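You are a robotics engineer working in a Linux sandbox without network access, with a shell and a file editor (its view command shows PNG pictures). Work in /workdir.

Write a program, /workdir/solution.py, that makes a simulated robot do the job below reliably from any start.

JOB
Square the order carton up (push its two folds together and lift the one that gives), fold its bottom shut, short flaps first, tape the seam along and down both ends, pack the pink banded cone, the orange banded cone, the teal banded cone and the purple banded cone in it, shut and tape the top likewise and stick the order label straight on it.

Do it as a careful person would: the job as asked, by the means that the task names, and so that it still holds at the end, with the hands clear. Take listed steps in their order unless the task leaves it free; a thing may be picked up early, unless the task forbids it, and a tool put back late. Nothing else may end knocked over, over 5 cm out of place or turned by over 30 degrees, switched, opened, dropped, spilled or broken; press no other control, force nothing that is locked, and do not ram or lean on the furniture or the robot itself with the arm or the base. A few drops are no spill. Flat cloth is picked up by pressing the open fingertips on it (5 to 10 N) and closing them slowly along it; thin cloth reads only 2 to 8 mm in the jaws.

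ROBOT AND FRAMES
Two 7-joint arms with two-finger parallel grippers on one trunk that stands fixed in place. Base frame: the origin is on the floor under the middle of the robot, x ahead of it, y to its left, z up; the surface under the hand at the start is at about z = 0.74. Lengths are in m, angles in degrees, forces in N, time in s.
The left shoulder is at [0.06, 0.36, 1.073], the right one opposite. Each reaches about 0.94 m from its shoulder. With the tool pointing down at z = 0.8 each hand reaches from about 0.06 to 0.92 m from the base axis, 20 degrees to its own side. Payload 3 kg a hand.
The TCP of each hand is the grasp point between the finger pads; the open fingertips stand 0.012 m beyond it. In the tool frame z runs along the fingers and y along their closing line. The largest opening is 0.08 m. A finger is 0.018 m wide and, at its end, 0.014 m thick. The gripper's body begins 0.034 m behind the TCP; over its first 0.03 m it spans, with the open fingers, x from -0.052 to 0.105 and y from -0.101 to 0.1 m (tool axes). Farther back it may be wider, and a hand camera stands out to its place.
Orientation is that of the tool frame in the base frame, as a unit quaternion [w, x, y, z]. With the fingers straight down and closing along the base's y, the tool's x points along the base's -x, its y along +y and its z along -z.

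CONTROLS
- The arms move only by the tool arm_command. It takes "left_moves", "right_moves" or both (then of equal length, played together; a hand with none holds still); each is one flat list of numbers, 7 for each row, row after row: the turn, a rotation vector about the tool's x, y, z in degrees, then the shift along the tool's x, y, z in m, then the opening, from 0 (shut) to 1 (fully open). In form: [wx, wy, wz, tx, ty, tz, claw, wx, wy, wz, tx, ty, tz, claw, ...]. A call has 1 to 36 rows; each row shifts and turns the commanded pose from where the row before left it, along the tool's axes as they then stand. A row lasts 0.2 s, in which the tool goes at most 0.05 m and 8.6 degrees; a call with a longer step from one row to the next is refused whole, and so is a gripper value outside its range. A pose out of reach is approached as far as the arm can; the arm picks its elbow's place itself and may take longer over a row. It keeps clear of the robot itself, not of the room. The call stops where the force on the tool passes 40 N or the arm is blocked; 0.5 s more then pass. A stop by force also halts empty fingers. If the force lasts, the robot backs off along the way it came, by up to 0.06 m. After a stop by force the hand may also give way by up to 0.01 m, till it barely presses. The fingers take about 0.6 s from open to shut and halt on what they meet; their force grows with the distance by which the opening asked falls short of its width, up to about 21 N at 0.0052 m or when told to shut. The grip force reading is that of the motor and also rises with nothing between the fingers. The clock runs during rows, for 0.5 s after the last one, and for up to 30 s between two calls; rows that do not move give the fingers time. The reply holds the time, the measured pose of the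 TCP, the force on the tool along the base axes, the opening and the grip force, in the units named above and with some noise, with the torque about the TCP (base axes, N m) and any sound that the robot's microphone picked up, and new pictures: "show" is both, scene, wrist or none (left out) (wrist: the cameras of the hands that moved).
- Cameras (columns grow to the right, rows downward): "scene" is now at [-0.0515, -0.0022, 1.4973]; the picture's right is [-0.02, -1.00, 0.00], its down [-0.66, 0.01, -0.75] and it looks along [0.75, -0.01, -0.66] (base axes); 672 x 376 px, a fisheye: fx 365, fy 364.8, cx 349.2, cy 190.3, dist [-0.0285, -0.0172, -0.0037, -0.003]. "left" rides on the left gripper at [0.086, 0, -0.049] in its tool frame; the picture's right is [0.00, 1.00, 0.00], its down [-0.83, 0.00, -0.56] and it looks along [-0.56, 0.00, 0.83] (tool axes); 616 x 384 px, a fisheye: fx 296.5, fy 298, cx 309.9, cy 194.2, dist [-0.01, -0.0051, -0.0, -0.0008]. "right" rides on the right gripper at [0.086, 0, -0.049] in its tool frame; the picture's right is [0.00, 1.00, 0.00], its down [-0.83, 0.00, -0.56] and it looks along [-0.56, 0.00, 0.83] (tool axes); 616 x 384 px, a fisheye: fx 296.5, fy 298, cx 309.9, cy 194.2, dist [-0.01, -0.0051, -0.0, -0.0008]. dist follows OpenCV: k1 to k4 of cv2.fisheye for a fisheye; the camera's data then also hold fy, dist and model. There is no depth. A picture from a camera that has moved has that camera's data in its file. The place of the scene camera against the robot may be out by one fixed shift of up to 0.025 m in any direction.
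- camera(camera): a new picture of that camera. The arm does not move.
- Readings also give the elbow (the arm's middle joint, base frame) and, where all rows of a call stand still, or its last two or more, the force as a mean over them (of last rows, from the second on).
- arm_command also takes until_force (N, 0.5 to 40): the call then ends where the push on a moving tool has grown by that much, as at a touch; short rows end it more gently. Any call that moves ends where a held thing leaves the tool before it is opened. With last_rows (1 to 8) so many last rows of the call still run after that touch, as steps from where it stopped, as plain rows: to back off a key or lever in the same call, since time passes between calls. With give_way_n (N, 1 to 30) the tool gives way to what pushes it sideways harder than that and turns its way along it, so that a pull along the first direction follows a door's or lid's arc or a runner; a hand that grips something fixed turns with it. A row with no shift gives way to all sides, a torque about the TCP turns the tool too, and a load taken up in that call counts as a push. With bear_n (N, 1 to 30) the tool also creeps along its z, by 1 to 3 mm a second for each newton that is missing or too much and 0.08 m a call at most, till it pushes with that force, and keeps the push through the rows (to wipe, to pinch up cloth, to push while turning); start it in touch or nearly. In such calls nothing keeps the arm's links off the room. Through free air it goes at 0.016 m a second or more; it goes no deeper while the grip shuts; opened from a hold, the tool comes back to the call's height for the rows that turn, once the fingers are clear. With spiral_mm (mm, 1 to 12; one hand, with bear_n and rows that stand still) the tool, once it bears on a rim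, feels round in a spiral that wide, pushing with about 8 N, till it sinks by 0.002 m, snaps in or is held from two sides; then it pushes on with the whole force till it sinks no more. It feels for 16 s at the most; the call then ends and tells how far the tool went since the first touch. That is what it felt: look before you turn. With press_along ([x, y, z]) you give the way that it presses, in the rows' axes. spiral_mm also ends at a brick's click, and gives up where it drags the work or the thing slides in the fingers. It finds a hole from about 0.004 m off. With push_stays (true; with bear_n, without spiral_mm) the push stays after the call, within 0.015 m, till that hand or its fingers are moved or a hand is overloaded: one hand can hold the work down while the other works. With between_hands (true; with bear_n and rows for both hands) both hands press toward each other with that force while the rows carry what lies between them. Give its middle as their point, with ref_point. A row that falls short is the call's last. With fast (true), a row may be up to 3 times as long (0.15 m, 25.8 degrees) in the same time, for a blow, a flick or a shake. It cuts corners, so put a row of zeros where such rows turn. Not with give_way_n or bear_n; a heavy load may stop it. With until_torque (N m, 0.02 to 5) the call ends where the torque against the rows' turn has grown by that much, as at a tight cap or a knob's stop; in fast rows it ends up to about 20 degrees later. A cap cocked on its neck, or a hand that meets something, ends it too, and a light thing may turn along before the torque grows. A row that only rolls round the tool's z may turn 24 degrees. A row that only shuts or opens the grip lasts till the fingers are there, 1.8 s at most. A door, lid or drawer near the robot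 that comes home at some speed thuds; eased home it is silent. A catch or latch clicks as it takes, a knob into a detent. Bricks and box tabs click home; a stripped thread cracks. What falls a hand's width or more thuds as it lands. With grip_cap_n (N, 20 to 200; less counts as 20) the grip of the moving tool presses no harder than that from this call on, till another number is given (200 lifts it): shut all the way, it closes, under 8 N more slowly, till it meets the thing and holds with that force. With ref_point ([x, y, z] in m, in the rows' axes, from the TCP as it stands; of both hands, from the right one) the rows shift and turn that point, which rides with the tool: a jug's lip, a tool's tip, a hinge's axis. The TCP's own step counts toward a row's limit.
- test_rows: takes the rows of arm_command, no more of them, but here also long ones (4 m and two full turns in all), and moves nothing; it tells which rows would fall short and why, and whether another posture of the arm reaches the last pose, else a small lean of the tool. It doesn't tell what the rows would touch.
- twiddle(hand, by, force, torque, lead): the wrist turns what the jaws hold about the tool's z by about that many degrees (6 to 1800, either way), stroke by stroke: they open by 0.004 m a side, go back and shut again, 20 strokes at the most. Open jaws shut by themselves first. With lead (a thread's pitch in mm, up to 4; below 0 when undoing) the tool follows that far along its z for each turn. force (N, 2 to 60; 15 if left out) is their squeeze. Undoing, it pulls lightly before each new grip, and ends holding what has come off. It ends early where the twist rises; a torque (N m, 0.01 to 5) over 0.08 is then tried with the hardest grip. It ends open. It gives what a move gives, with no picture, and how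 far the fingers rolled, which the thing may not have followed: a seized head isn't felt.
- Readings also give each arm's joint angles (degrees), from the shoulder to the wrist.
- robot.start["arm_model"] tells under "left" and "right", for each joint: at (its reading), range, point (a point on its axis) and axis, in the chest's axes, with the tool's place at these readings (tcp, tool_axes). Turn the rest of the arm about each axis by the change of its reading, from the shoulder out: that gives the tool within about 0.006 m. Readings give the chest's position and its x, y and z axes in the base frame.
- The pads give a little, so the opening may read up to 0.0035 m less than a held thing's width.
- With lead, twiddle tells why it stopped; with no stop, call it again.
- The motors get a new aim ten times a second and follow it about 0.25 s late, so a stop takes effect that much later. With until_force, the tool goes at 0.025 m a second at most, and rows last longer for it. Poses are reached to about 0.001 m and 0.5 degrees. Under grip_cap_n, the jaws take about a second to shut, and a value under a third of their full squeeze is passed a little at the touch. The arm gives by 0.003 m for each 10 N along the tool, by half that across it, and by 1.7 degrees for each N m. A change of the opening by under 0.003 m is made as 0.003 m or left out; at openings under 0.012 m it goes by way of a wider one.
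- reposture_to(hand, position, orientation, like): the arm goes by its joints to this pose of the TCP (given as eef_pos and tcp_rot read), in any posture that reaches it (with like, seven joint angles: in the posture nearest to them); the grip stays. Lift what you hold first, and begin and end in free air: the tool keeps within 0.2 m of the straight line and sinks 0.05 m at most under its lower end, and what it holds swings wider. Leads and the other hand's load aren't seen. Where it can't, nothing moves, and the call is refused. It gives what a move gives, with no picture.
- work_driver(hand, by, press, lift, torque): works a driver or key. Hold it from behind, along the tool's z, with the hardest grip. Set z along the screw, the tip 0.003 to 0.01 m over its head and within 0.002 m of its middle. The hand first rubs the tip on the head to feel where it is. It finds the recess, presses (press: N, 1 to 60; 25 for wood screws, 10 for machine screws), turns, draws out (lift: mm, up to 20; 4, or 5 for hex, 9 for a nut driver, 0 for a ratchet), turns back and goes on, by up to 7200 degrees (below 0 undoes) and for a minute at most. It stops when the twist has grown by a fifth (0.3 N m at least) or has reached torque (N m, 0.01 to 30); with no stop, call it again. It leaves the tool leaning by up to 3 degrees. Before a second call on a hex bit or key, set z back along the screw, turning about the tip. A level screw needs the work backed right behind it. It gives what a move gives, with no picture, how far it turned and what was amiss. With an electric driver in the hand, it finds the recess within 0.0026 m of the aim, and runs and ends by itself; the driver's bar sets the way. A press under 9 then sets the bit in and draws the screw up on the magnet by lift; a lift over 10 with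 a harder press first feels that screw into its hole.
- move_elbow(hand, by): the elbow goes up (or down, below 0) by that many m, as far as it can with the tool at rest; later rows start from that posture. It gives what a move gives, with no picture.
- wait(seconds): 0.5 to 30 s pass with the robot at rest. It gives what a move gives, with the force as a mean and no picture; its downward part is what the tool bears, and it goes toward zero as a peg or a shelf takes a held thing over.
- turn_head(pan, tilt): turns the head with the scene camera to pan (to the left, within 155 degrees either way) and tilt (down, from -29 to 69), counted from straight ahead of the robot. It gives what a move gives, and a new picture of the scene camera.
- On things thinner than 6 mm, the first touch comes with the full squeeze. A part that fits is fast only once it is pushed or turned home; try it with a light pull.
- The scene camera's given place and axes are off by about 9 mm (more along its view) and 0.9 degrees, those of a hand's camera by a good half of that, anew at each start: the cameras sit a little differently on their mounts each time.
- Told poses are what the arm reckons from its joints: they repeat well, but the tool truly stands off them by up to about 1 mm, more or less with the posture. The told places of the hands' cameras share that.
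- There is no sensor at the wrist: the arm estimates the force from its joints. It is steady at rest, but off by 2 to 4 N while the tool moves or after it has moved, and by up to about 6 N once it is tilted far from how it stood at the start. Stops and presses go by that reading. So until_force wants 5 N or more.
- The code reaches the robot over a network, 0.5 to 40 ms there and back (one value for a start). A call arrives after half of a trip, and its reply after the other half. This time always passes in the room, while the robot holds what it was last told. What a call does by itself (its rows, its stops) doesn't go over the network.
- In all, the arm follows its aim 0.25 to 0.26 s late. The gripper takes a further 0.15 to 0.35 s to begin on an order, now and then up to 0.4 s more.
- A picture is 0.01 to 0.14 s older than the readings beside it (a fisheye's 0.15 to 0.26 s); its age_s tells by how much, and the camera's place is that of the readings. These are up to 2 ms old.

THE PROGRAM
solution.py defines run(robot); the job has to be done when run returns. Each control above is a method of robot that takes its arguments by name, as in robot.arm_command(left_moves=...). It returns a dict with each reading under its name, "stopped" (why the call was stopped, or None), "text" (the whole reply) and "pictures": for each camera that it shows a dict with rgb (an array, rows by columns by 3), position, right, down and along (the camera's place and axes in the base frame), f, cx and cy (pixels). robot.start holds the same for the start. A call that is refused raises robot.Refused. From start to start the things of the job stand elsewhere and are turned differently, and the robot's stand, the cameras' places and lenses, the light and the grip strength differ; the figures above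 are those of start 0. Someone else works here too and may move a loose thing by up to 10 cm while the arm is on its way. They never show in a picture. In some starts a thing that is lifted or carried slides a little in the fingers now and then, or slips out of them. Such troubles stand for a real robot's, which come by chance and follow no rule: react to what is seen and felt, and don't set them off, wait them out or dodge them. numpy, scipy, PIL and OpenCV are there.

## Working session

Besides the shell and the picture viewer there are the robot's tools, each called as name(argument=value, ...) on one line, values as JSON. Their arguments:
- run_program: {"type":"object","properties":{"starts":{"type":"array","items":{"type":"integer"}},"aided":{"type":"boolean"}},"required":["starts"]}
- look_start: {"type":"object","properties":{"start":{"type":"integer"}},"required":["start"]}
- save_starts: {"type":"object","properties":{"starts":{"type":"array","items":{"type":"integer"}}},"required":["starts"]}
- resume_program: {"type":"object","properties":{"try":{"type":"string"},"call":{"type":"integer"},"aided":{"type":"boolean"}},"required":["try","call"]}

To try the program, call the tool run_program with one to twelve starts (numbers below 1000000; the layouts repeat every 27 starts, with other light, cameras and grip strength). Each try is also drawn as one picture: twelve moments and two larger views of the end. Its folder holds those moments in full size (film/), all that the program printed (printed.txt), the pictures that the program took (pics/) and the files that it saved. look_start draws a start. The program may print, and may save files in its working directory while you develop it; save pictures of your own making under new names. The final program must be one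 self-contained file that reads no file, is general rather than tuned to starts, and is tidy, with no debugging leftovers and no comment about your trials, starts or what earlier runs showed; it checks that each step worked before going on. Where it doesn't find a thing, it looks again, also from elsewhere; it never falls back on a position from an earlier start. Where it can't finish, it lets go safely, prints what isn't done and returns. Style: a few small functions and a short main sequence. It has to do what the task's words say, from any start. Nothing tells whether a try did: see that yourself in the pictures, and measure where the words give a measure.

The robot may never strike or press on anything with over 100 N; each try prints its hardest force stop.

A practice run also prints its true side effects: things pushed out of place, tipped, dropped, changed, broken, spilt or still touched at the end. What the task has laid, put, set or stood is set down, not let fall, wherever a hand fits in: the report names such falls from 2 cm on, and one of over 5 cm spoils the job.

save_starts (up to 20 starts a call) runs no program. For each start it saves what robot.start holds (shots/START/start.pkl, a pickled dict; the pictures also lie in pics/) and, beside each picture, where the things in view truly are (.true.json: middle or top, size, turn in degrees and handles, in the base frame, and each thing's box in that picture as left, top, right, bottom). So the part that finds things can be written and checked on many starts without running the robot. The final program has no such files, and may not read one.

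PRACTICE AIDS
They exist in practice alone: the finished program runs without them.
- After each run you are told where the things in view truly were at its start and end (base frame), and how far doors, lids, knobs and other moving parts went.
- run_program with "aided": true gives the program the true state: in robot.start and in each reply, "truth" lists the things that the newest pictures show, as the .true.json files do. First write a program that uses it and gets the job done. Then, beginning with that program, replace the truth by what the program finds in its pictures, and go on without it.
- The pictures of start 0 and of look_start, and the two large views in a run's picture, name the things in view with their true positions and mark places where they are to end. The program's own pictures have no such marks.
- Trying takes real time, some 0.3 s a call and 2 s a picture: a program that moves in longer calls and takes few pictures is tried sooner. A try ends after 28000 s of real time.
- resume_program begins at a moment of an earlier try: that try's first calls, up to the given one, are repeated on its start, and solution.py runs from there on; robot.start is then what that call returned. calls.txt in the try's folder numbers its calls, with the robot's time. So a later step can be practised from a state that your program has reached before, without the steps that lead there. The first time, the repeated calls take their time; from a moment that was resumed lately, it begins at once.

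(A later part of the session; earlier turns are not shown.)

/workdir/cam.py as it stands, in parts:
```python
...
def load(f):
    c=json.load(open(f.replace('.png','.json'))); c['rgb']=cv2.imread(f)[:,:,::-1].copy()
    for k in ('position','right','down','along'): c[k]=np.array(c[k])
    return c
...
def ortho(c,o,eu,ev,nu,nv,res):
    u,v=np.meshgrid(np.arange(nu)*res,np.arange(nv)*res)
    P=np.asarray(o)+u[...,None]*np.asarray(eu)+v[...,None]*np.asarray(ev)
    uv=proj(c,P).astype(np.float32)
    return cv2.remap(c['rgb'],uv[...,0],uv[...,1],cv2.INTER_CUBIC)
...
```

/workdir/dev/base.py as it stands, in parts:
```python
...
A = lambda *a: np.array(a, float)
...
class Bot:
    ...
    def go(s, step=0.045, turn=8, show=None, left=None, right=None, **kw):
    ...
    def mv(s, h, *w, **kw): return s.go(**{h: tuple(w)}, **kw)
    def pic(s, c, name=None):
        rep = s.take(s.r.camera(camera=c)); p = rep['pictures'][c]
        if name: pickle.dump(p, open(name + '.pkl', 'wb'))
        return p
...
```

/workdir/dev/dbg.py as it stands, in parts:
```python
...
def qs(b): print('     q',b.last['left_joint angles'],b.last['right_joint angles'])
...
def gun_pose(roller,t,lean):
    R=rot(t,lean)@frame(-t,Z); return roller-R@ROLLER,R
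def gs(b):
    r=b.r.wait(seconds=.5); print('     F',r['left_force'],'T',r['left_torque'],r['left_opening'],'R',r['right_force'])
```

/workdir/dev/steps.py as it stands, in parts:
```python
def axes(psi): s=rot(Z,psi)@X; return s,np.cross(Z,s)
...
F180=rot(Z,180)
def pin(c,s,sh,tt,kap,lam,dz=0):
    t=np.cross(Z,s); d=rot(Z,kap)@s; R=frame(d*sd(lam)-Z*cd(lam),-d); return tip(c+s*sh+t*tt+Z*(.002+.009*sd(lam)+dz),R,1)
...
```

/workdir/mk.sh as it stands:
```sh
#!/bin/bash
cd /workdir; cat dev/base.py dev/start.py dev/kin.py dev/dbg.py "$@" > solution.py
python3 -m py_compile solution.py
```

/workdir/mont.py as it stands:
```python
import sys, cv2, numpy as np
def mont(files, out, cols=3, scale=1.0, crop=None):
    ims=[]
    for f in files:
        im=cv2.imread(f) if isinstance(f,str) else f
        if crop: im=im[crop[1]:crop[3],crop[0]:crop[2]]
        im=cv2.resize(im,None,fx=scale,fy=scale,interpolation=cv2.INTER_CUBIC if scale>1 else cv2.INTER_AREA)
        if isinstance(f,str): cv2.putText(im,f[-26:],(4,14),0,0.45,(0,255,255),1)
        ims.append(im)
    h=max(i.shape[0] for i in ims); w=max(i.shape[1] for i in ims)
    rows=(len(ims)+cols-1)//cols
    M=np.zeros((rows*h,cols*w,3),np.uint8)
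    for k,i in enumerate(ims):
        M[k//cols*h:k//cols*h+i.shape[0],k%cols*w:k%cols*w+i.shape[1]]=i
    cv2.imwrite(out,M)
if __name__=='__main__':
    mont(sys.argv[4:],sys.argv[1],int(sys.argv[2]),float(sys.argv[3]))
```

View /workdir/runs/039_start16/film.png

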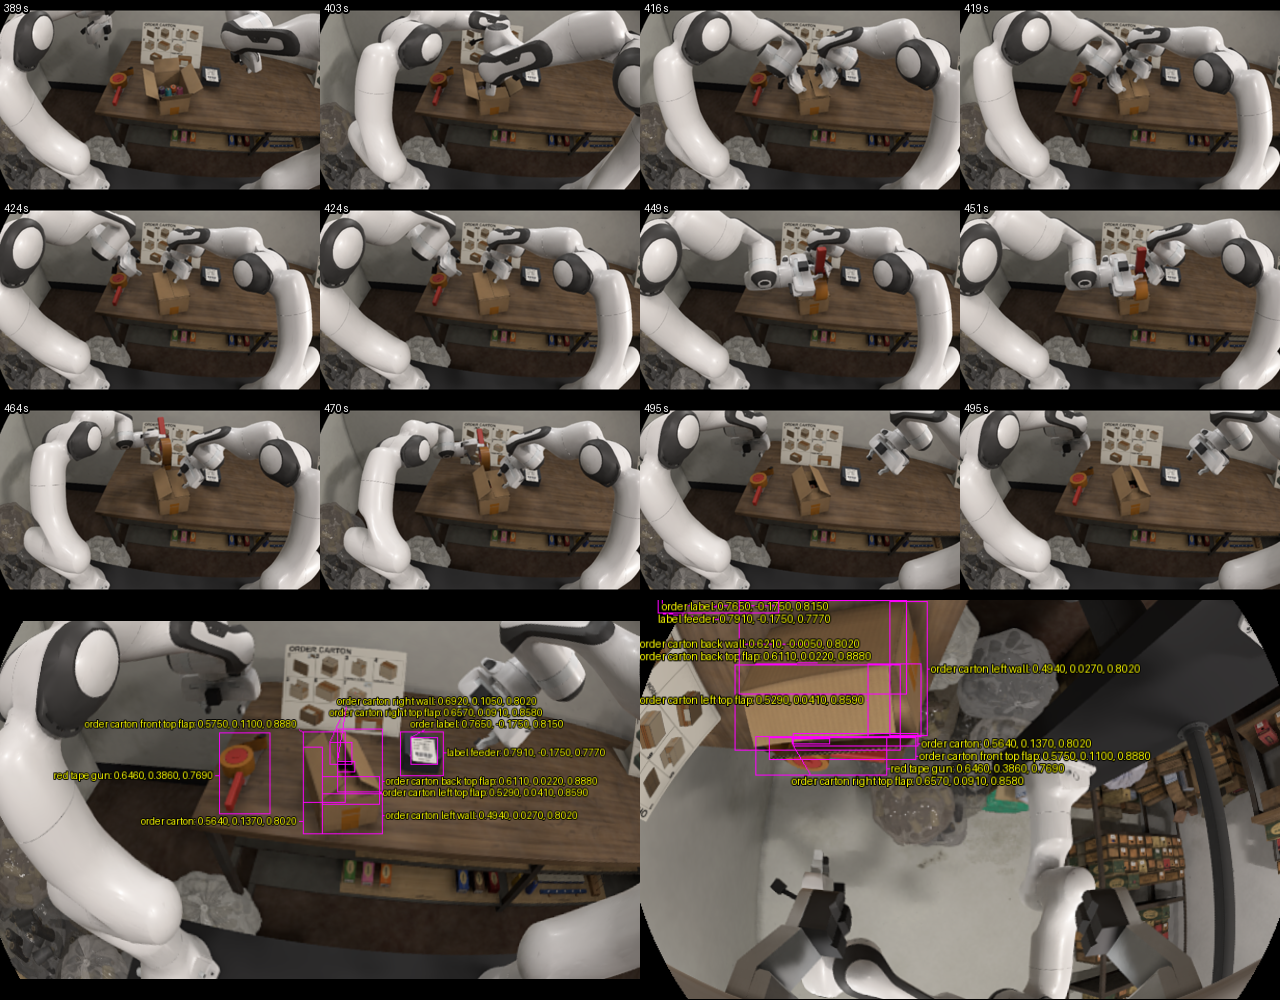

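```bash
cd /workdir; for i in 15 16 17 18; do echo "--- e$i"; cat dev/e$i.py; done; cat runs/039_start16/calls.txt | sed -n 340,380p | cut -c1-160
```

```text
--- e15
def run(robot):
    b = Bot(robot)
    c,s,t=boxf(b)
    short_flaps(b,c,s,A(.6,.06,.937),axes(15)[0]); c,s,t=boxf(b)
    long_flaps(b,c,s); c,s,t=boxf(b)
    b.go(left=(A(.55,.38,1.1),))
    swing(b,'right',*holder(c,s,.05,.1)[:2]); b.mv('right',*holder(c,s,.05,.055)); b.mv('right',*holder(c,s,.05,-.008),step=.01); ff(b); c,s,t=boxf(b)
    swing(b,'left',A(.55,.38,1.0),DOWN)
    G=rot(Z,2); p=A(.6125,.3665,.77)
    b.mv('left',p+Z*.06,G@DOWN,.8); b.mv('left',p,G@DOWN,.8); b.mv('left',None,None,0); b.mv('left',p+Z*.25,None); gs(b)
    swing(b,'left',*gun_pose(c-s*.06+t*.17+Z*.03,t,0))
    b.mv('left',*gun_pose(c-s*.14+t*.1+Z*.02,t,-30)); r=b.mv('left',*gun_pose(c-s*.135-Z*.055,t,-30)); gs(b); qs(b); b.pic('scene')
--- e16
def run(robot):
    b = Bot(robot); b.claw={'left':0,'right':1}
    c=A(.6,.0595,.937); s,t=axes(17.7); ln=-30
    b.mv('left',*gun_pose(c-s*.120-Z*.055,t,ln),step=.01); gs(b)
    b.mv('left',*gun_pose(c-s*.114-Z*.055,t,ln),step=.01); gs(b)
    for z in (-.03,-.003):
        b.mv('left',*gun_pose(c-s*.114+Z*z,t,ln),step=.005); gs(b)
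    b.go(left=[gun_pose(c+(-s*.106)+(-s*cd(a)+Z*sd(a))*.009,t,ln) for a in (30,60,90)],step=.005); gs(b)
    b.mv('left',*gun_pose(c-s*.085+Z*.008,t,ln),step=.005); gs(b); walls(b)
    b.mv('right',b.pose('right')[0]+Z*.03-t*.02); b.mv('right',b.pose('right')[0]+Z*.03-t*.15); walls(b)
    swing(b,'right',*look_pose(c-s*.13-t*.2+Z*.06,c-s*.07-Z*.01,t-Z)); b.pic('right')
    b.mv('left',*gun_pose(c-s*.04+Z*.008,t,ln),step=.01); gs(b); b.pic('right'); walls(b)
    b.mv('left',*gun_pose(c-s*.04+Z*.008,t,20),step=.02); gs(b); b.pic('right')
    b.mv('left',*gun_pose(c+s*.02+Z*.008,t,20),step=.01); gs(b); b.pic('right'); walls(b); print(list(b.truth))
--- e17
def run(robot):
    b = Bot(robot); b.claw={'left':0,'right':1}
    c=A(.606,.063,.937); s,t=axes(17.7)
    b.go(left=[gun_pose(c+s*x+Z*.010,t,l) for x,l in ((.05,25),(.09,35))],step=.01); gs(b)
    swing(b,'right',*holder(c-t*.1,s,-.05,.08,80)[:2]); b.mv('right',*holder(c,s,-.05,.02,80)); b.mv('right',*holder(c,s,-.05,-.010,80),step=.005); ff(b)
    b.mv('left',*gun_pose(c+s*.105+Z*.009,t,45),step=.005); gs(b)
    b.go(left=[gun_pose(c+(s*.105)+(s*sd(a)+Z*cd(a))*.009,t,45+a/7) for a in (30,60,90)],step=.005); gs(b)
    for z in (-.02,-.04,-.06):
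        b.mv('left',*gun_pose(c+s*.112+Z*z,t,58),step=.005); gs(b)
    qs(b); walls(b)
    for l in (48,38,28,18):
        b.mv('left',*gun_pose(c+s*.116-Z*.06,t,l),turn=3); gs(b)
    b.mv('left',*gun_pose(c+s*.16-Z*.065,t,30),step=.005); gs(b)
    b.mv('left',*gun_pose(c+s*.17+t*.1+Z*.05,t,20),step=.02); gs(b); walls(b)
    b.mv('right',*holder(c,s,-.05,.08,80)); walls(b)
    swing(b,'right',*look_pose(c+s*.19-t*.13+Z*.08,c+s*.1-Z*.03,t-Z)); b.pic('right')
--- e18
def run(robot):
    b = Bot(robot); b.claw={'left':0,'right':1}
    c=A(.606,.063,.937); s,t=axes(17.7)
    b.mv('right',A(.5,-.2,1.1))
    G=rot(Z,2); p=A(.6125,.3665,.77)
    b.mv('left',*gun_pose(c+t*.2+Z*.05,t,0)); swing(b,'left',p+Z*.25,G@DOWN); b.mv('left',p+Z*.02,G@DOWN); b.mv('left',p,G@DOWN,step=.005); gs(b); b.mv('left',None,None,.8); b.mv('left',p+Z*.25,None,1)
    try:
        swing(b,'left',*look_pose(c+s*.19+t*.12+Z*.03,c+s*.1-Z*.03,-t*.3-Z)); b.pic('left')
        b.mv('left',b.pose('left')[0]+t*.1+Z*.08)
    except robot.Refused as e: print(e)
    flip(b,c,s)
340 432.1 s arm_command
341 433.1 s wait
342 436.6 s reposture_to
343 439.1 s arm_command
344 440.0 s arm_command
345 441.0 s wait
346 443.8 s arm_command
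347 444.8 s wait
348 447.9 s arm_command
349 448.9 s wait
350 449.0 s camera
351 450.5 s arm_command
352 450.5 s camera
353 451.9 s arm_command
354 452.9 s wait
355 460.6 s arm_command
356 462.8 s arm_command
357 463.8 s wait
358 463.8 s camera
359 469.3 s arm_command
360 470.3 s wait
361 470.3 s camera
362 472.1 s arm_command
363 473.1 s wait
364 475.0 s arm_command
365 476.1 s wait
366 479.4 s arm_command
367 480.4 s wait
368 480.4 s camera
369 481.6 s arm_command
370 483.3 s arm_command
371 485.2 s arm_command
372 488.7 s reposture_to
373 490.4 s arm_command
374 491.7 s arm_command
375 493.6 s arm_command
376 495.3 s arm_command
377 495.3 s camera
```

```bash
cd /workdir; ls runs/039_start16/film; python3 - <<'E'
from PIL import Image
import glob
fs=['runs/039_start16/pics/%s_scene.png'%n for n in ('413','415','421','424','431','440')]
ims=[Image.open(f).crop((250,90,450,270)).resize((600,540),Image.LANCZOS) for f in fs]
W=Image.new('RGB',(1800,1080))
for i,m in enumerate(ims): W.paste(m,(i%3*600,i//3*540))
W.save('v/a.png')
E
```

```text
00_389s.png
01_403s.png
02_416s.png
03_419s.png
04_424s.png
05_424s.png
06_449s.png
07_451s.png
08_464s.png
09_470s.png
10_495s.png
11_495s.png
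```

View /workdir/v/a.png

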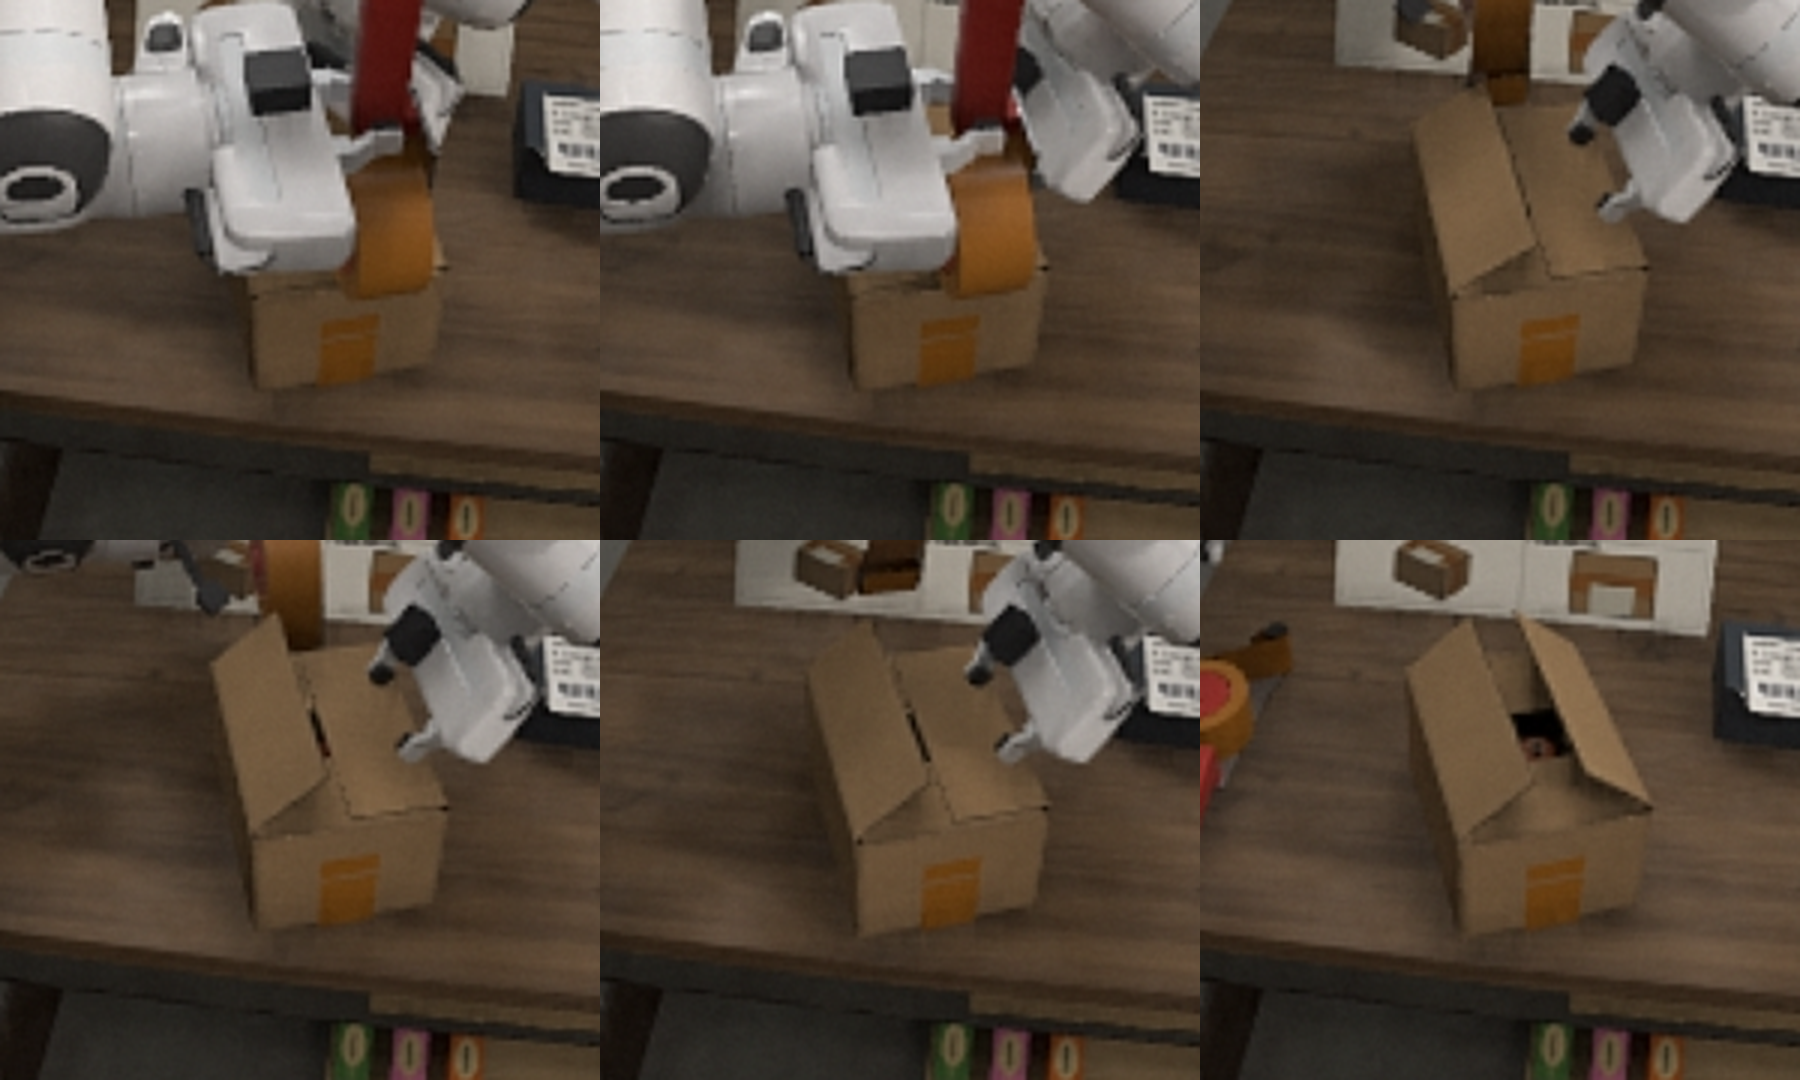

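```bash
cd /workdir; for r in runs/02[0-9]_start16 runs/03[01]_start16; do n=$(grep -c heard $r/printed.txt); [ $n -gt 0 ] && { echo "== $r"; grep heard $r/printed.txt | cut -c1-150; }; done; cat cam.py
```

```text
== runs/029_start16
[174.7] l p[ 0.3773 -0.0119  1.0229] e[-0.2 -0.4 -0.2] a0.6 F[-0.9 -1.  -3.9] o0.022 g30.1  ['heard: rip']
[177.4] l p[ 0.3772 -0.0123  1.0482] e[-0.3 -0.8  0.1] a0.4 F[ 0.7  0.  -6.2] o0.022 g30.0  ['heard: rip']
[180.2] l p[ 0.3762 -0.0112  1.0743] e[-1.3  0.3 -0.8] a0.3 F[-0.9  0.7 -5.8] o0.022 g29.8  ['heard: rip']
[182.6] l p[ 0.3854 -0.0093  1.09  ] e[ 0.3 -0.2  2.9] a1.0 F[-1.3 -0.5  0. ] o0.0219 g29.6  ['heard: rip']
[185.1] l p[ 0.4071 -0.0019  1.0872] e[2.  0.8 1.1] a2.1 F[2.5 0.4 3.6] o0.0222 g30.2  ['heard: rip']
[193.6] l p[0.4473 0.0109 1.0844] e[-0.7 -0.1 -1.7] a0.2 F[1.8 0.6 4.7] o0.0232 g29.9  ['heard: rip']
[196.8] l p[0.5936 0.0573 1.129 ] e[1.9 0.5 1.7] a0.4 F[ 1.4  0.8 17.5] o0.0302 g30.2  ['heard: rip, rip']
[199.6] l p[0.6488 0.0754 1.1226] e[-0.   0.3 -4.7] a2.8 F[ 2.5  0.9 13. ] o0.0222 g30.1  ['heard: rip']
== runs/030_start16
[204.0] l p[0.7652 0.1144 1.1106] e[-0.2  0.5 -4.4] a0.5 F[3.  2.  0.3] o0.0222 g29.7  ['heard: rip, rip']
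[223.6] l p[0.8432 0.1387 1.0211] e[ 0.1  0.  -0.3] a0.6 F[ 8.1  2.  -2.9] o0.0219 g29.4  ['heard: rip']
[226.0] l p[0.8431 0.1385 1.0014] e[ 0.  -0.2 -0. ] a0.5 F[ 8.4  2.7 -3.2] o0.0219 g30.5  ['heard: rip']
import json, numpy as np, cv2
np.set_printoptions(precision=4, suppress=True, linewidth=200)
def load(f):
    c=json.load(open(f.replace('.png','.json'))); c['rgb']=cv2.imread(f)[:,:,::-1].copy()
    for k in ('position','right','down','along'): c[k]=np.array(c[k])
    return c
def rays(c,uv):
    uv=np.asarray(uv,float).reshape(-1,2)
    x=(uv[:,0]-c['cx'])/c['f']; y=(uv[:,1]-c['cy'])/c['fy']; rd=np.hypot(x,y)+1e-12; th=rd.copy(); k=c['dist']
    for _ in range(8): th=rd/(1+k[0]*th**2+k[1]*th**4+k[2]*th**6+k[3]*th**8)
    s=np.sin(th)/rd
    return np.outer(x*s,c['right'])+np.outer(y*s,c['down'])+np.outer(np.cos(th),c['along'])
def proj(c,P):
    d=np.asarray(P,float)-c['position']; x=d@c['right']; y=d@c['down']; z=d@c['along']; r=np.hypot(x,y)+1e-12; th=np.arctan2(r,z); k=c['dist']
    td=th*(1+k[0]*th**2+k[1]*th**4+k[2]*th**6+k[3]*th**8)
    return np.stack([c['cx']+c['f']*td*x/r,c['cy']+c['fy']*td*y/r],-1)
def ortho(c,o,eu,ev,nu,nv,res):
    u,v=np.meshgrid(np.arange(nu)*res,np.arange(nv)*res)
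    P=np.asarray(o)+u[...,None]*np.asarray(eu)+v[...,None]*np.asarray(ev)
    uv=proj(c,P).astype(np.float32)
    return cv2.remap(c['rgb'],uv[...,0],uv[...,1],cv2.INTER_CUBIC)
def grid(im,res,u0,v0,su=1,sv=1,step=0.01):
    im=im.copy()
    for ax,(a0,s,n) in enumerate(((u0,su,im.shape[1]),(v0,sv,im.shape[0]))):
        lo,hi=sorted((a0,a0+s*n*res))
        for k in range(int(np.ceil(lo/step)),int(hi/step)+1):
            i=int(round((k*step-a0)*s/res))
            if i<0 or i>=n: continue
            if ax==0: im[:,i]=im[:,i]*0.7+np.array([0,255,255])*0.3; cv2.putText(im,'%d'%round(k*step*1000),(i+1,10),0,0.35,(255,255,0),1)
            else: im[i]=im[i]*0.7+np.array([0,255,255])*0.3; cv2.putText(im,'%d'%round(k*step*1000),(0,i-1),0,0.35,(255,255,0),1)
    return im
```

```bash
cd /workdir; ls runs/029_start16/pics | grep right.png | tail -6; ls -t v | head -30; f=$(ls runs/029_start16/pics/*right.png | tail -4); python3 mont.py v/a.png 2 1.3 $f
```

```text
199_right.png
202_right.png
206_right.png
209_right.png
a.png
b.png
```

View /workdir/v/a.png

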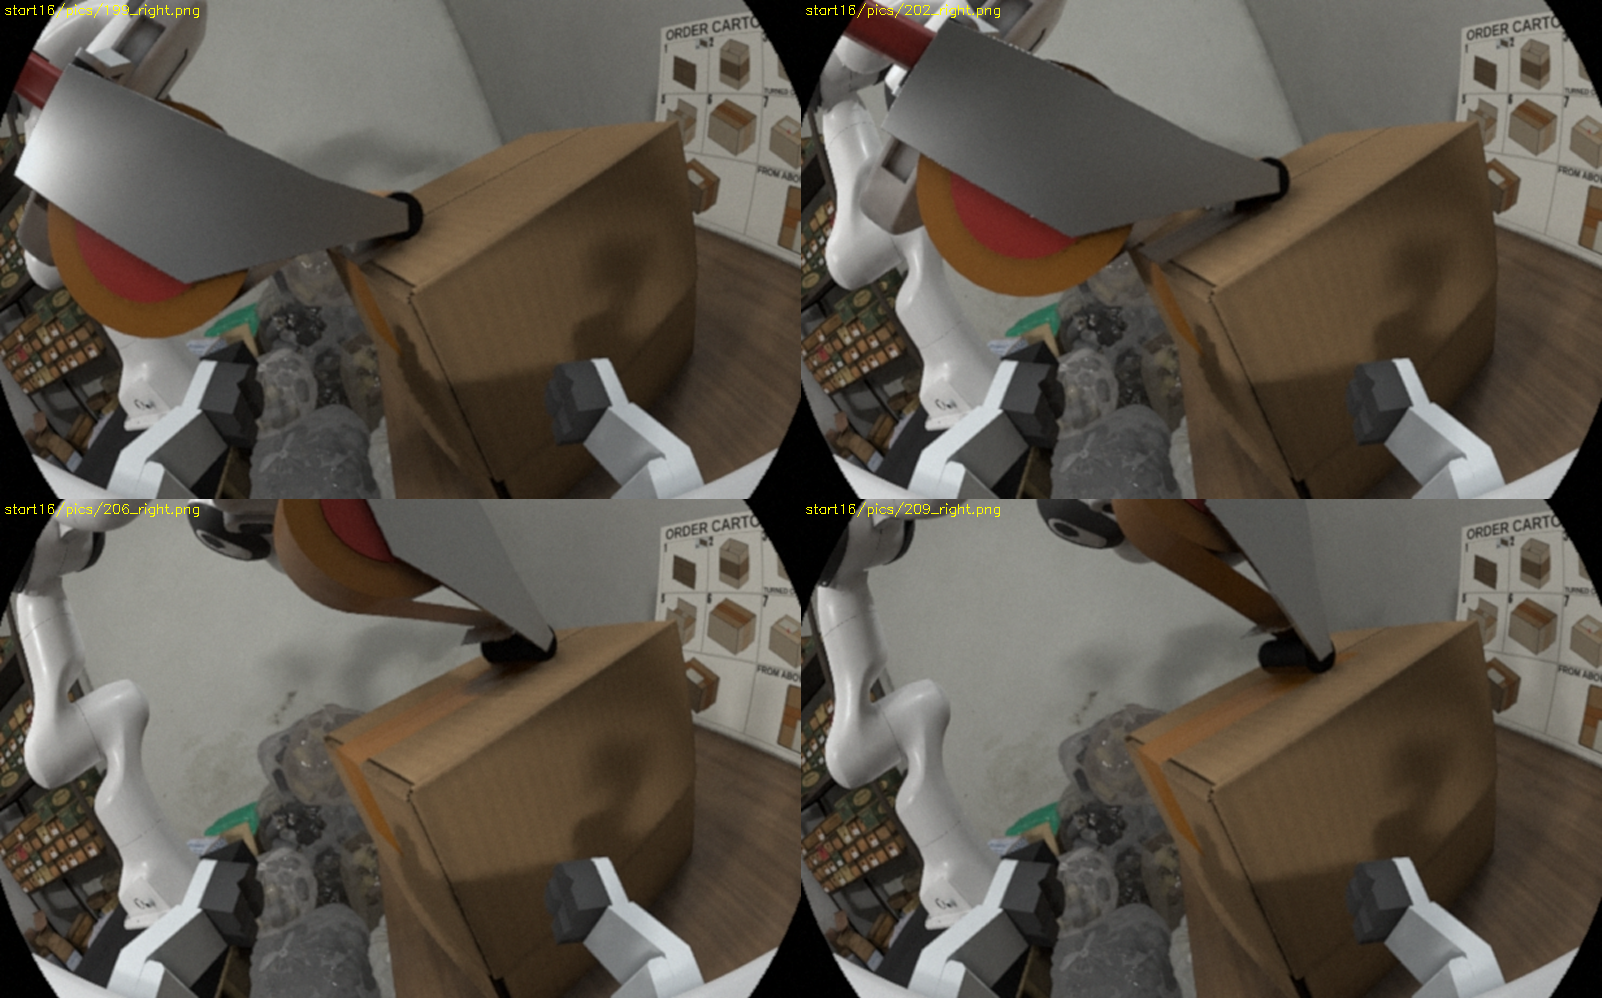

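```bash
cd /workdir; python3 - <<'E'
from cam import *
s=np.array([np.cos(.3246),np.sin(.3246),0]); t=np.array([-s[1],s[0],0]); c=np.array([.597,.066,.863])
ims=[]
for n in ('378','396','413','421','440'):
    k=load(f'runs/039_start16/pics/{n}_scene.png'); ims.append(ortho(k,c-s*.109+t*.1+np.array([0,0,.04]),-t,[0,0,-1],400,360,.0005))
cv2.imwrite('v/a.png',np.hstack(ims)[:,:,::-1])
E
```

```text
(no output)
```

View /workdir/v/a.png

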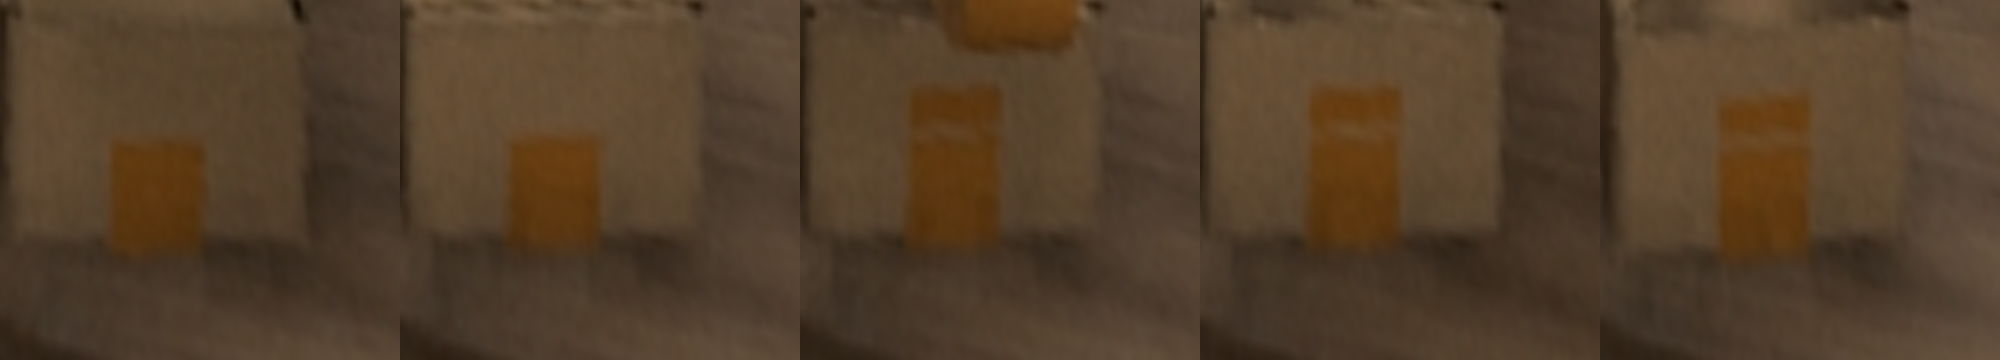

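```bash
cd /workdir; cat dev/off.py; echo ----; cat /tmp/f2.py; echo ----; cat /tmp/f3.py; echo; for i in 2 4 5 10; do echo "--- e$i"; cat dev/e$i.py; done
```

```text
import pickle
import sys; sys.path.append("/workdir")
for f in ('base','start','kin','dbg'): exec(open('/workdir/dev/%s.py'%f).read())
L,R_=Arm(START,'left'),Arm(START,'right')
T0=pickle.load(open('/workdir/truth0.pkl','rb'))
def margin(arm,q): return min((q-arm.lim[:,0]).min(),(arm.lim[:,1]-q).min())
def seg(a,b,r,n): return [(*(a+(b-a)*k/max(1,n-1)),r) for k in range(n)]
def spheres(arm,q,side=1,o=.08):
    p,R,P,AX=arm.fk(np.array(q,float)); w=P[5]; f=AX[4]*np.sign(AX[4]@(w-P[3])); a6=AX[5]; S=[]
    S+=seg(P[1],P[3],.07,5)+seg(P[3],w-f*.22,.065,4)+seg(w-f*.2+a6*.06*side,w+a6*.085*side,.042,6)+seg(w,w+a6*.03*side,.052,2)
    j=p-R[:,2]*.2104; S+=seg(j-R[:,2]*.03,p-R[:,2]*.125,.047,4)
    for z in (-.058,-.075): S+=seg(p+R@A(0,-.078,z),p+R@A(0,.078,z),.026,7)
    S+=[(*(p+R@A(.095,0,-.062)),.022),(*(p+R@A(-.035,0,-.062)),.02)]
    for y in (-1,1): S+=seg(p+R@A(0,y*(o/2+.008),.003),p+R@A(0,y*(o/2+.012),-.03),.011,3)
    return np.array(S)
def gun_spheres(p,R):
    g=lambda x,y,z=0: p+R@A(-.182-x,-.033+y,z)
    S=seg(g(-.283,.033),g(-.17,.033),.021,7)+seg(g(0,0,-.014),g(0,0,.014),.014,3)
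    for a in range(0,360,45): S+=seg(g(-.108+.04*cd(a),.057+.04*sd(a),-.014),g(-.108+.04*cd(a),.057+.04*sd(a),.016),.016,2)
    return np.array(S)
def gapS(S,T): return (np.linalg.norm(S[:,None,:3]-T[None,:,:3],axis=2)-S[:,None,3]-T[None,:,3]).min()
def chain(arm,P,q=None):
    k=len(P)//2
    if q is None: q,e=arm.best(*P[k][:2])
    out=[None]*len(P)
    for rng in (range(k,len(P)),range(k,-1,-1)):
        qq=q
        for i in rng: qq,e=arm.ik(P[i][0],P[i][1],qq,25); out[i]=(qq,e)
    return out
----
exec(open('/workdir/dev/off.py').read()); exec(open('/workdir/dev/steps.py').read())
import sys
def pin(c,s,sh,tt,kap,lam,dz=0):
    t=np.cross(Z,s); d=rot(Z,kap)@s; R=frame(d*sd(lam)-Z*cd(lam),-d); return tip(c+s*sh+t*tt+Z*(.002+.009*sd(lam)+dz),R,1)
def sol(arm,P,q):
    out=[]
    for p in P: q,e=arm.ik(p[0],p[1],q,30); out.append((q,e))
    return out
if __name__=='__main__':
  for psi in (5,17,30,42):
    s,t=axes(psi); print('psi',psi,' (near lean -5 / -20: q4, margin | far: q4 margin)')
    for cx in (.44,.48,.52,.56,.6):
        row=''
        for cy in (0,.07,.14,.21):
            r=[]
            for near in (-5,-20):
                m=99; q4=0
                for cz in (.863,.937):
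                    c=A(cx,cy,cz); o=sol(L,[gun_pose(c-s*.135-Z*.055,t,near),gun_pose(c-s*.11+Z*.01,t,near)],[0,-10,0,150,95,85,30])
                    m=min(m,*[margin(L,q) if e<2e-3 else -1 for q,e in o]); q4=max(q4,*[q[3] for q,e in o])
                r.append('%3d,%2d'%(q4,m))
            m=99
            for cz in (.863,.937):
                c=A(cx,cy,cz); o=sol(L,[gun_pose(c+s*.105+Z*.01,t,42),gun_pose(c+s*.115-Z*.055,t,52)],[0,40,0,90,95,85,90]); m=min(m,*[margin(L,q) if e<2e-3 else -1 for q,e in o])
            row+='  %s/%s|%2d'%(*r,m)
        print(cx,row)
----
src=open('/tmp/f2.py').read(); exec(src[:src.index("if __name__")])
F180=rot(Z,180)
s,t=axes(10)
for c2 in ((.49,0),(.52,.05),(.55,.09),(.58,.14),(.58,0),(.6,.07)):
  print(c2)
  for cz in (.863,.937):
    c=A(*c2,cz); row=''
    G=[gun_pose(c-s*.135-Z*.055,t,-8),gun_pose(c-s*.11+Z*.01,t,-8),gun_pose(c-s*.08+Z*.01,t,-8),gun_pose(c+Z*.01,t,15),gun_pose(c+s*.09+Z*.01,t,35),gun_pose(c+s*.113-Z*.055,t,52)]
    o=sol(L,[(p,R@F180) for p,R in G],[0,-10,0,150,95,85,-150]); SL=[np.vstack([spheres(L,q,-1,.022),gun_spheres(*g)]) for (q,e),g in zip(o,G)]
    row+='L m%d e%.3f |'%(min(margin(L,q) for q,e in o),max(e for q,e in o))
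    for kap,lam,sh in ((65,38,.045),(115,38,.045),(115,30,.045),(65,30,.045)):
        (q,e),=sol(R_,[pin(c,s,sh,0,kap,lam)],[25,25,0,100,40,50,-100]); S=spheres(R_,q,1)
        row+=' k%d l%d m%d q4 %d e%.3f gap%.3f |'%(kap,lam,margin(R_,q),q[3],e,min(gapS(S,T) for T in SL[:3]))
    for lam in (38,):
        (q,e),=sol(R_,[pin(c,s,0,-.058,90,lam)],[25,25,0,100,40,50,-100]); S=spheres(R_,q,1)
        row+=' side gap%.3f'%min(gapS(S,T) for T in SL[2:])
    print('  ',row)

--- e2
def run(robot):
    b = Bot(robot)
    u=rot(Z,-89)@X
    RL=frame(-Z,-u); RR=frame(-Z,u)
    print(robot.start['text'])
    b.mv('right',None,None); b.mv('right',None,None)
    walls(b)
    p0=b.pose('right')[0]; a0=np.radians(13.2)
    def at(a): a=np.radians(a); return p0+.15*(u*(np.cos(a)-np.cos(a0))+Z*(np.sin(a)-np.sin(a0)))
    for a in (20,30,45):
        b.mv('right',at(a),RR,step=.005); r=robot.wait(seconds=.5); print(r['right_force'],r['left_force'])
        walls(b)
    b.mv('right',at(45)+u*.02,RR,step=.005); walls(b)
    b.mv('right',at(45),RR,step=.005); walls(b)
    b.mv('left',b.pose('left')[0]-u*.01)
    b.mv('left',b.pose('left')[0]+Z*.2-u*.02); walls(b)
    for a in (60,75,90,105,120):
        b.mv('right',at(a)-Z*.005,RR,step=.005); r=robot.wait(seconds=.5); print(r['right_force'],r['left_force'])
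        walls(b)
    b.mv('right',b.pose('right')[0]+u*.1,RR,step=.01); walls(b)
    robot.wait(seconds=10); walls(b)
--- e4
def run(robot):
    b = Bot(robot)
    u=rot(Z,-89)@X
    p0=b.pose('right')[0]
    for i in range(4):
        r=robot.wait(seconds=15); print(r['right_force'],r['left_force']); walls(b)
    for i in range(1,6):
        b.mv('right',p0+u*.015*i-Z*.001*i*i,None,step=.005); r=robot.wait(seconds=.5); print(r['right_force'],r['left_force']); walls(b)
    b.mv('right',b.pose('right')[0]+u*.05,None,step=.01); walls(b)
--- e5
def run(robot):
    b = Bot(robot)
    b.go(left=(b.pose('left')[0]+Y*.01+Z*.25,),right=(b.pose('right')[0]+Z*.2,))
    b.go(left=(A(.5,.42,1.1),),right=(A(.45,-.2,1.05),))
    walls(b); c,u,w=carton(b); th=np.radians(b.truth['order carton left wall']['now'])
    D=c-u*.105+.15*(u*np.cos(th)+Z*np.sin(th))+Z*.004
    g=D+u*.06-w*(.135-.018)+Z*.008
    R=frame(w*np.cos(np.radians(25))-Z*np.sin(np.radians(25)),u)
    b.mv('right',g-R[:,2]*.07+Z*.08,R,.6); print(b.last['right_joint angles'])
    b.mv('right',g-R[:,2]*.05,R,.6,show='both')
    b.mv('right',g,R,.6,step=.02); b.mv('right',None,None,0); walls(b)
    P=c+w*.135; P=P+u*np.dot(g-P,u); P[2]=.74
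    path=[]
    for k in range(1,13):
        a=7.5*k; Q=rot(-u,a)
        path.append((P+Q@(g-P)-w*.2*k/12+Z*.015*min(1,k/4),rot(-u,a*65/90)@R,0))
    b.go(right=path[:6]); walls(b); b.tr('bottom flap')
    b.go(right=path[6:]); walls(b); b.tr('bottom flap')
    p,R=b.pose('right')
    b.mv('right',A(.6,.03,p[2]),rot(Z,-18)@R); 
    b.mv('right',b.pose('right')[0]-Z*.013,None,step=.01); walls(b)
    b.mv('right',None,None,.5); walls(b)
    b.mv('right',b.pose('right')[0]+Z*.1);b.mv('right',A(.55,-.35,1.1)); walls(b); b.tr('carton')
--- e10
def run(robot):
    b = Bot(robot)
    m=A(.552,.055,.905); e0=unit(A(.0238,-1,0)); m2=A(.61,.05,.905)
    def at(t,az,back=0,o=.008,m=m):
        e=rot(Z,az)@e0
        d=np.sqrt(.21**2+.15**2+2*.21*.15*cd(t))/2+.002-o/2/np.tan(np.radians(t/2))+.012+back
        return dict(left=(m-e*d,tilt(e,12),o/.08),right=(m+e*d,tilt(-e,12),o/.08))
    b.go(**at(125,0),step=.01)
    b.go(**at(125,-12,m=(m+m2)/2),step=.02,turn=4); b.go(**at(125,-24,m=m2),step=.02,turn=4); qs(b); walls(b)
    b.go(**at(138,-24,m=m2),step=.005); ff(b); walls(b)
    b.go(**at(80,-24,.01,m=m2),step=.01); walls(b)
    e=rot(Z,-24)@e0
    b.go(left=(m2-e*.2+Z*.2,),right=(m2+e*.2+Z*.2,))
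    c,s,t=boxf(b)
    RL=rot(t,8)@frame(-Z*cd(20)-t*sd(20),-t); RR=rot(t,-8)@frame(-Z*cd(20)+t*sd(20),t)
    def at(a,r=.058,dz=0,o=0):
        v=s*(.105-r*sd(a)+(.002+o)*cd(a))+Z*(-.004+r*cd(a)+.002*sd(a)+dz)
        yl=RL[:,1]*np.sign(RL[:,1]@s); yr=RR[:,1]*np.sign(RR[:,1]@-s)
        return tip(c+v+yl*.054,RL,1),tip(c+v*A(-1,-1,1)+yr*.054,RR,1)
    def both(P,**k): b.go(left=[p[0] for p in P],right=[p[1] for p in P],**k)
    l,r=at(0,dz=.06,o=.015); swing(b,'left',*l[:2]); swing(b,'right',*r[:2])
    both([at(0,dz=.06,o=.015)]); both([at(0,o=.015)],show='both'); qs(b); ff(b)
    for aa in ((0,15,30),(45,60),(75,90),(105,),(115,),(125,)):
        both([at(a,.058-.012*min(1,a/60)) for a in aa],step=.02); ff(b); walls(b)
    both([at(90,.05,.1,.03)],step=.02); ff(b); boxf(b)
```

```bash
cd /workdir; cat > dev/e25.py <<'E'
def run(robot):
    b = Bot(robot); b.claw={'left':0,'right':1}; c=A(.597,.066,.863); s,t=axes(18.6); b.aim['right']=pin(c,s,.045,0,115,30,-.011)[:2]
    def g(x,z,l,y=0): p,R=gun_pose(c+s*x+t*y+Z*z,t,l); return p,R@F180
    near=-30
    b.go(left=[g(-.06,.04,0,.04),g(-.135,.03,near),g(-.135,-.06,near)]); b.mv('left',*g(-.115,-.06,near),step=.01); gs(b); qs(b)
    z=-.06
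    for l in (-26,-22,-18,-14,-10,-6):
        z+=.009; b.mv('left',*g(-.115,z,l),step=.005); robot.wait(seconds=3); 
    gs(b); b.mv('left',*g(-.14,.03,-8)); b.mv('left',*g(-.02,.06,0,.16)); b.pic('scene')
E
./mk.sh dev/steps.py dev/e25.py
```

```text
(no output)
```

resume_program(try="039_start16", call=342, aided=true)

```text
start 16: the program ran to its end; ended at 474 s after 19 calls; force stops 0; side effects: order carton back top is still touched; order carton front top is still touched; order gun is still touched; picture: runs/040_start16/film.png
truly, at the start (base frame, m): pink banded cone middle [0.682, -0.276, 0.787], turned -107.0 degrees; order carton inside top [0.6, 0.175, 0.818], turned -90.0 degrees; orange banded cone middle [0.563, -0.308, 0.787], turned 139.0 degrees; teal banded cone middle [0.482, -0.264, 0.787], turned 120.0 degrees; purple banded cone middle [0.495, -0.177, 0.787], turned -10.0 degrees; order label middle [0.765, -0.175, 0.815], turned -90.0 degrees; order carton left wall middle [0.655, 0.205, 0.748], turned to 2.0 degrees (shut 90.0, open 0.0); order carton left bottom flap middle [0.56, 0.205, 0.748], turned to 0.0 degrees (shut 90.0, open 0.0); order carton front bottom flap middle [0.556, 0.175, 0.742], turned to 0.0 degrees (shut 90.0, open 0.0); order carton back wall middle [0.655, 0.025, 0.751], turned to 178.0 degrees (shut 90.0, open 0.0); order carton back bottom flap middle [0.556, 0.025, 0.751], turned to 0.0 degrees (shut 90.0, open 0.0); order carton left top flap middle [0.75, 0.205, 0.748], turned to 0.0 degrees (shut 90.0, open 0.0); order carton front top flap middle [0.754, 0.175, 0.742], turned to 0.0 degrees (shut 90.0, open 0.0); order carton right wall middle [0.655, -0.005, 0.744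], turned to 2.0 degrees (shut 90.0, open 0.0); order carton right bottom flap middle [0.56, -0.005, 0.744], turned to -0.0 degrees (shut 90.0, open 0.0); order carton back top flap middle [0.754, 0.025, 0.751], turned to 0.0 degrees (shut 90.0, open 0.0)
truly, at the end (base frame, m): order carton middle [0.573, 0.139, 0.802], turned 19.0 degrees; pink banded cone middle [0.599, 0.015, 0.793], turned -106.0 degrees; orange banded cone middle [0.615, 0.055, 0.793], turned 141.0 degrees; teal banded cone middle [0.579, 0.077, 0.793], turned 121.0 degrees; purple banded cone middle [0.594, 0.116, 0.793], turned -9.0 degrees; order label middle [0.765, -0.175, 0.815], turned -90.0 degrees; order carton right top flap middle [0.663, 0.089, 0.855], turned to 96.3 degrees (shut 90.0, open 0.0); order carton back top flap middle [0.61, 0.03, 0.863], turned to 90.7 degrees (shut 90.0, open 0.0); red tape gun middle [0.48, 0.195, 1.073], turned -56.0 degrees; order carton front top flap middle [0.585, 0.103, 0.863], turned to 90.7 degrees (shut 90.0, open 0.0); order carton right wall middle [0.699, 0.101, 0.802], turned to 89.8 degrees (shut 90.0, open 0.0); order carton back wall middle [0.623, -0.006, 0.802], turned to 90.2 degrees (shut 90.0, open 0.0); order carton left top flap middle [0.533, 0.045, 0.855], turned to 96.3 degrees (shut 90.0, open 0.0); order carton back bottom flap middle [0.61, 0.03, 0.742], turned to 90.0 degrees (shut 90.0, open 0.0); order carton front bottom flap middle [0.585, 0.103, 0.742], turned to 90.0 degrees (shut 90.0, open 0.0); order carton left wall middle [0.497, 0.032, 0.802], turned to 89.8 degrees (shut 90.0, open 0.0)
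truly, parts that move: order carton left wall turns from 90 (shut) to 0 (open) degrees: 2 at the start, 2 to 89.8 on the way, 89.8 at the end; order carton left bottom flap turns from 90 (shut) to 0 (open) degrees: 0 at the start, 0 to 89.9 on the way, 89.9 at the end; order carton front bottom flap turns from 90 (shut) to 0 (open) degrees: 0 at the start, 0 to 90.2 on the way, 90 at the end; order carton back wall turns from 90 (shut) to 0 (open) degrees: 178 at the start, 90.2 to 178 on the way, 90.2 at the end; order carton back bottom flap turns from 90 (shut) to 0 (open) degrees: 0 at the start, 0 to 90.1 on the way, 90 at the end; order carton left top flap turns from 90 (shut) to 0 (open) degrees: 0 at the start, 0 to 96.3 on the way, 96.3 at the end; order carton front top flap turns from 90 (shut) to 0 (open) degrees: 0 at the start, -53.1 to 90.7 on the way, 90.7 at the end; order carton right wall turns from 90 (shut) to 0 (open) degrees: 2 at the start, 2 to 89.8 on the way, 89.8 at the end
[438.9] l p[ 0.3557 -0.0153  0.9439] e[-0.  -0.1 -0.2] a0.2 F[ 3.1  0.2 -5.2] o0.0219 g29.7   
[440.0] l p[ 0.3744 -0.009   0.9435] e[-0.3 -0.2 -0.6] a0.5 F[ 0.2 -0.1 -4.6] o0.0219 g29.7  ['heard: rip'] 
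     F [0.8, -0.1, -4.7] T [-0.18, 0.45, 0.03] 0.0219 R [-7.6, -3.2, 19.6]
     q [13.5, 6.4, 22.9, 158.7, 144.1, 76.2, -202.7] [23.4, 49.8, 9.6, 73.6, 23.9, 66.1, -114.2]
[442.3] l p[ 0.3843 -0.0062  0.9615] e[ 0.  -0.6  0.4] a0.5 F[ 1.3  0.4 -5.7] o0.0219 g29.9   
[447.2] l p[ 0.3945 -0.0023  0.9766] e[ 0.1 -0.1 -0.8] a0.7 F[-0.1 -1.7 -4.8] o0.0219 g30.0  ['heard: rip'] 
[452.0] l p[0.4044 0.0008 0.9929] e[-0.6 -0.6  0. ] a0.7 F[ 0.2 -0.3 -6. ] o0.0219 g29.9   
[456.9] l p[0.4155 0.0049 1.0068] e[-0.4 -0.2 -0.8] a0.7 F[ 0.  -0.8 -5.5] o0.0219 g29.9  ['heard: rip'] 
[461.7] l p[0.427  0.0084 1.0212] e[-0.3 -0.5 -0.3] a0.8 F[-1.2 -0.3 -4.7] o0.0219 g29.7  ['heard: rip'] 
[466.6] l p[0.4384 0.0128 1.0349] e[-0.5  0.   0.3] a0.7 F[-0.5 -0.6 -4. ] o0.0219 g29.9   
     F [-0.4, -0.5, -4.2] T [-0.21, 0.5, -0.03] 0.0219 R [-3.5, -1.0, 18.5]
[472.8] l p[0.4106 0.0024 1.0692] e[ 1.3 -0.4  0.6] a0.3 F[ 3.4  0.4 -4.8] o0.0219 g29.9   
[474.3] l p[0.4959 0.2012 1.1057] e[0.2 0.5 0.7] a0.2 F[ 4.6  0.6 -4.8] o0.0219 g30.0  ['heard: snap']
```

```bash
cd /workdir; cat > dev/e25.py <<'E'
def run(robot):
    b = Bot(robot); b.claw={'left':0,'right':1}; c=A(.597,.066,.863); s,t=axes(18.6); b.aim['right']=pin(c,s,.045,0,115,30,-.011)[:2]
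    def g(x,z,l,y=0): p,R=gun_pose(c+s*x+t*y+Z*z,t,l); return p,R@F180
    near=-8
    b.go(left=[g(-.06,.04,0,.04),g(-.135,.03,near),g(-.135,-.055,near)])
    for x in (-.125,-.122,-.119,-.116,-.113): b.mv('left',*g(x,-.055,near),step=.003)
    gs(b)
    for z in (-.045,-.035,-.025,-.015,-.005):
        b.mv('left',*g(-.113,z,near),step=.005); robot.wait(seconds=3); 
    gs(b); b.mv('left',*g(-.14,.03,-8)); b.mv('left',*g(-.02,.06,0,.16)); b.pic('scene')
E
./mk.sh dev/steps.py dev/e25.py
```

```text
(no output)
```

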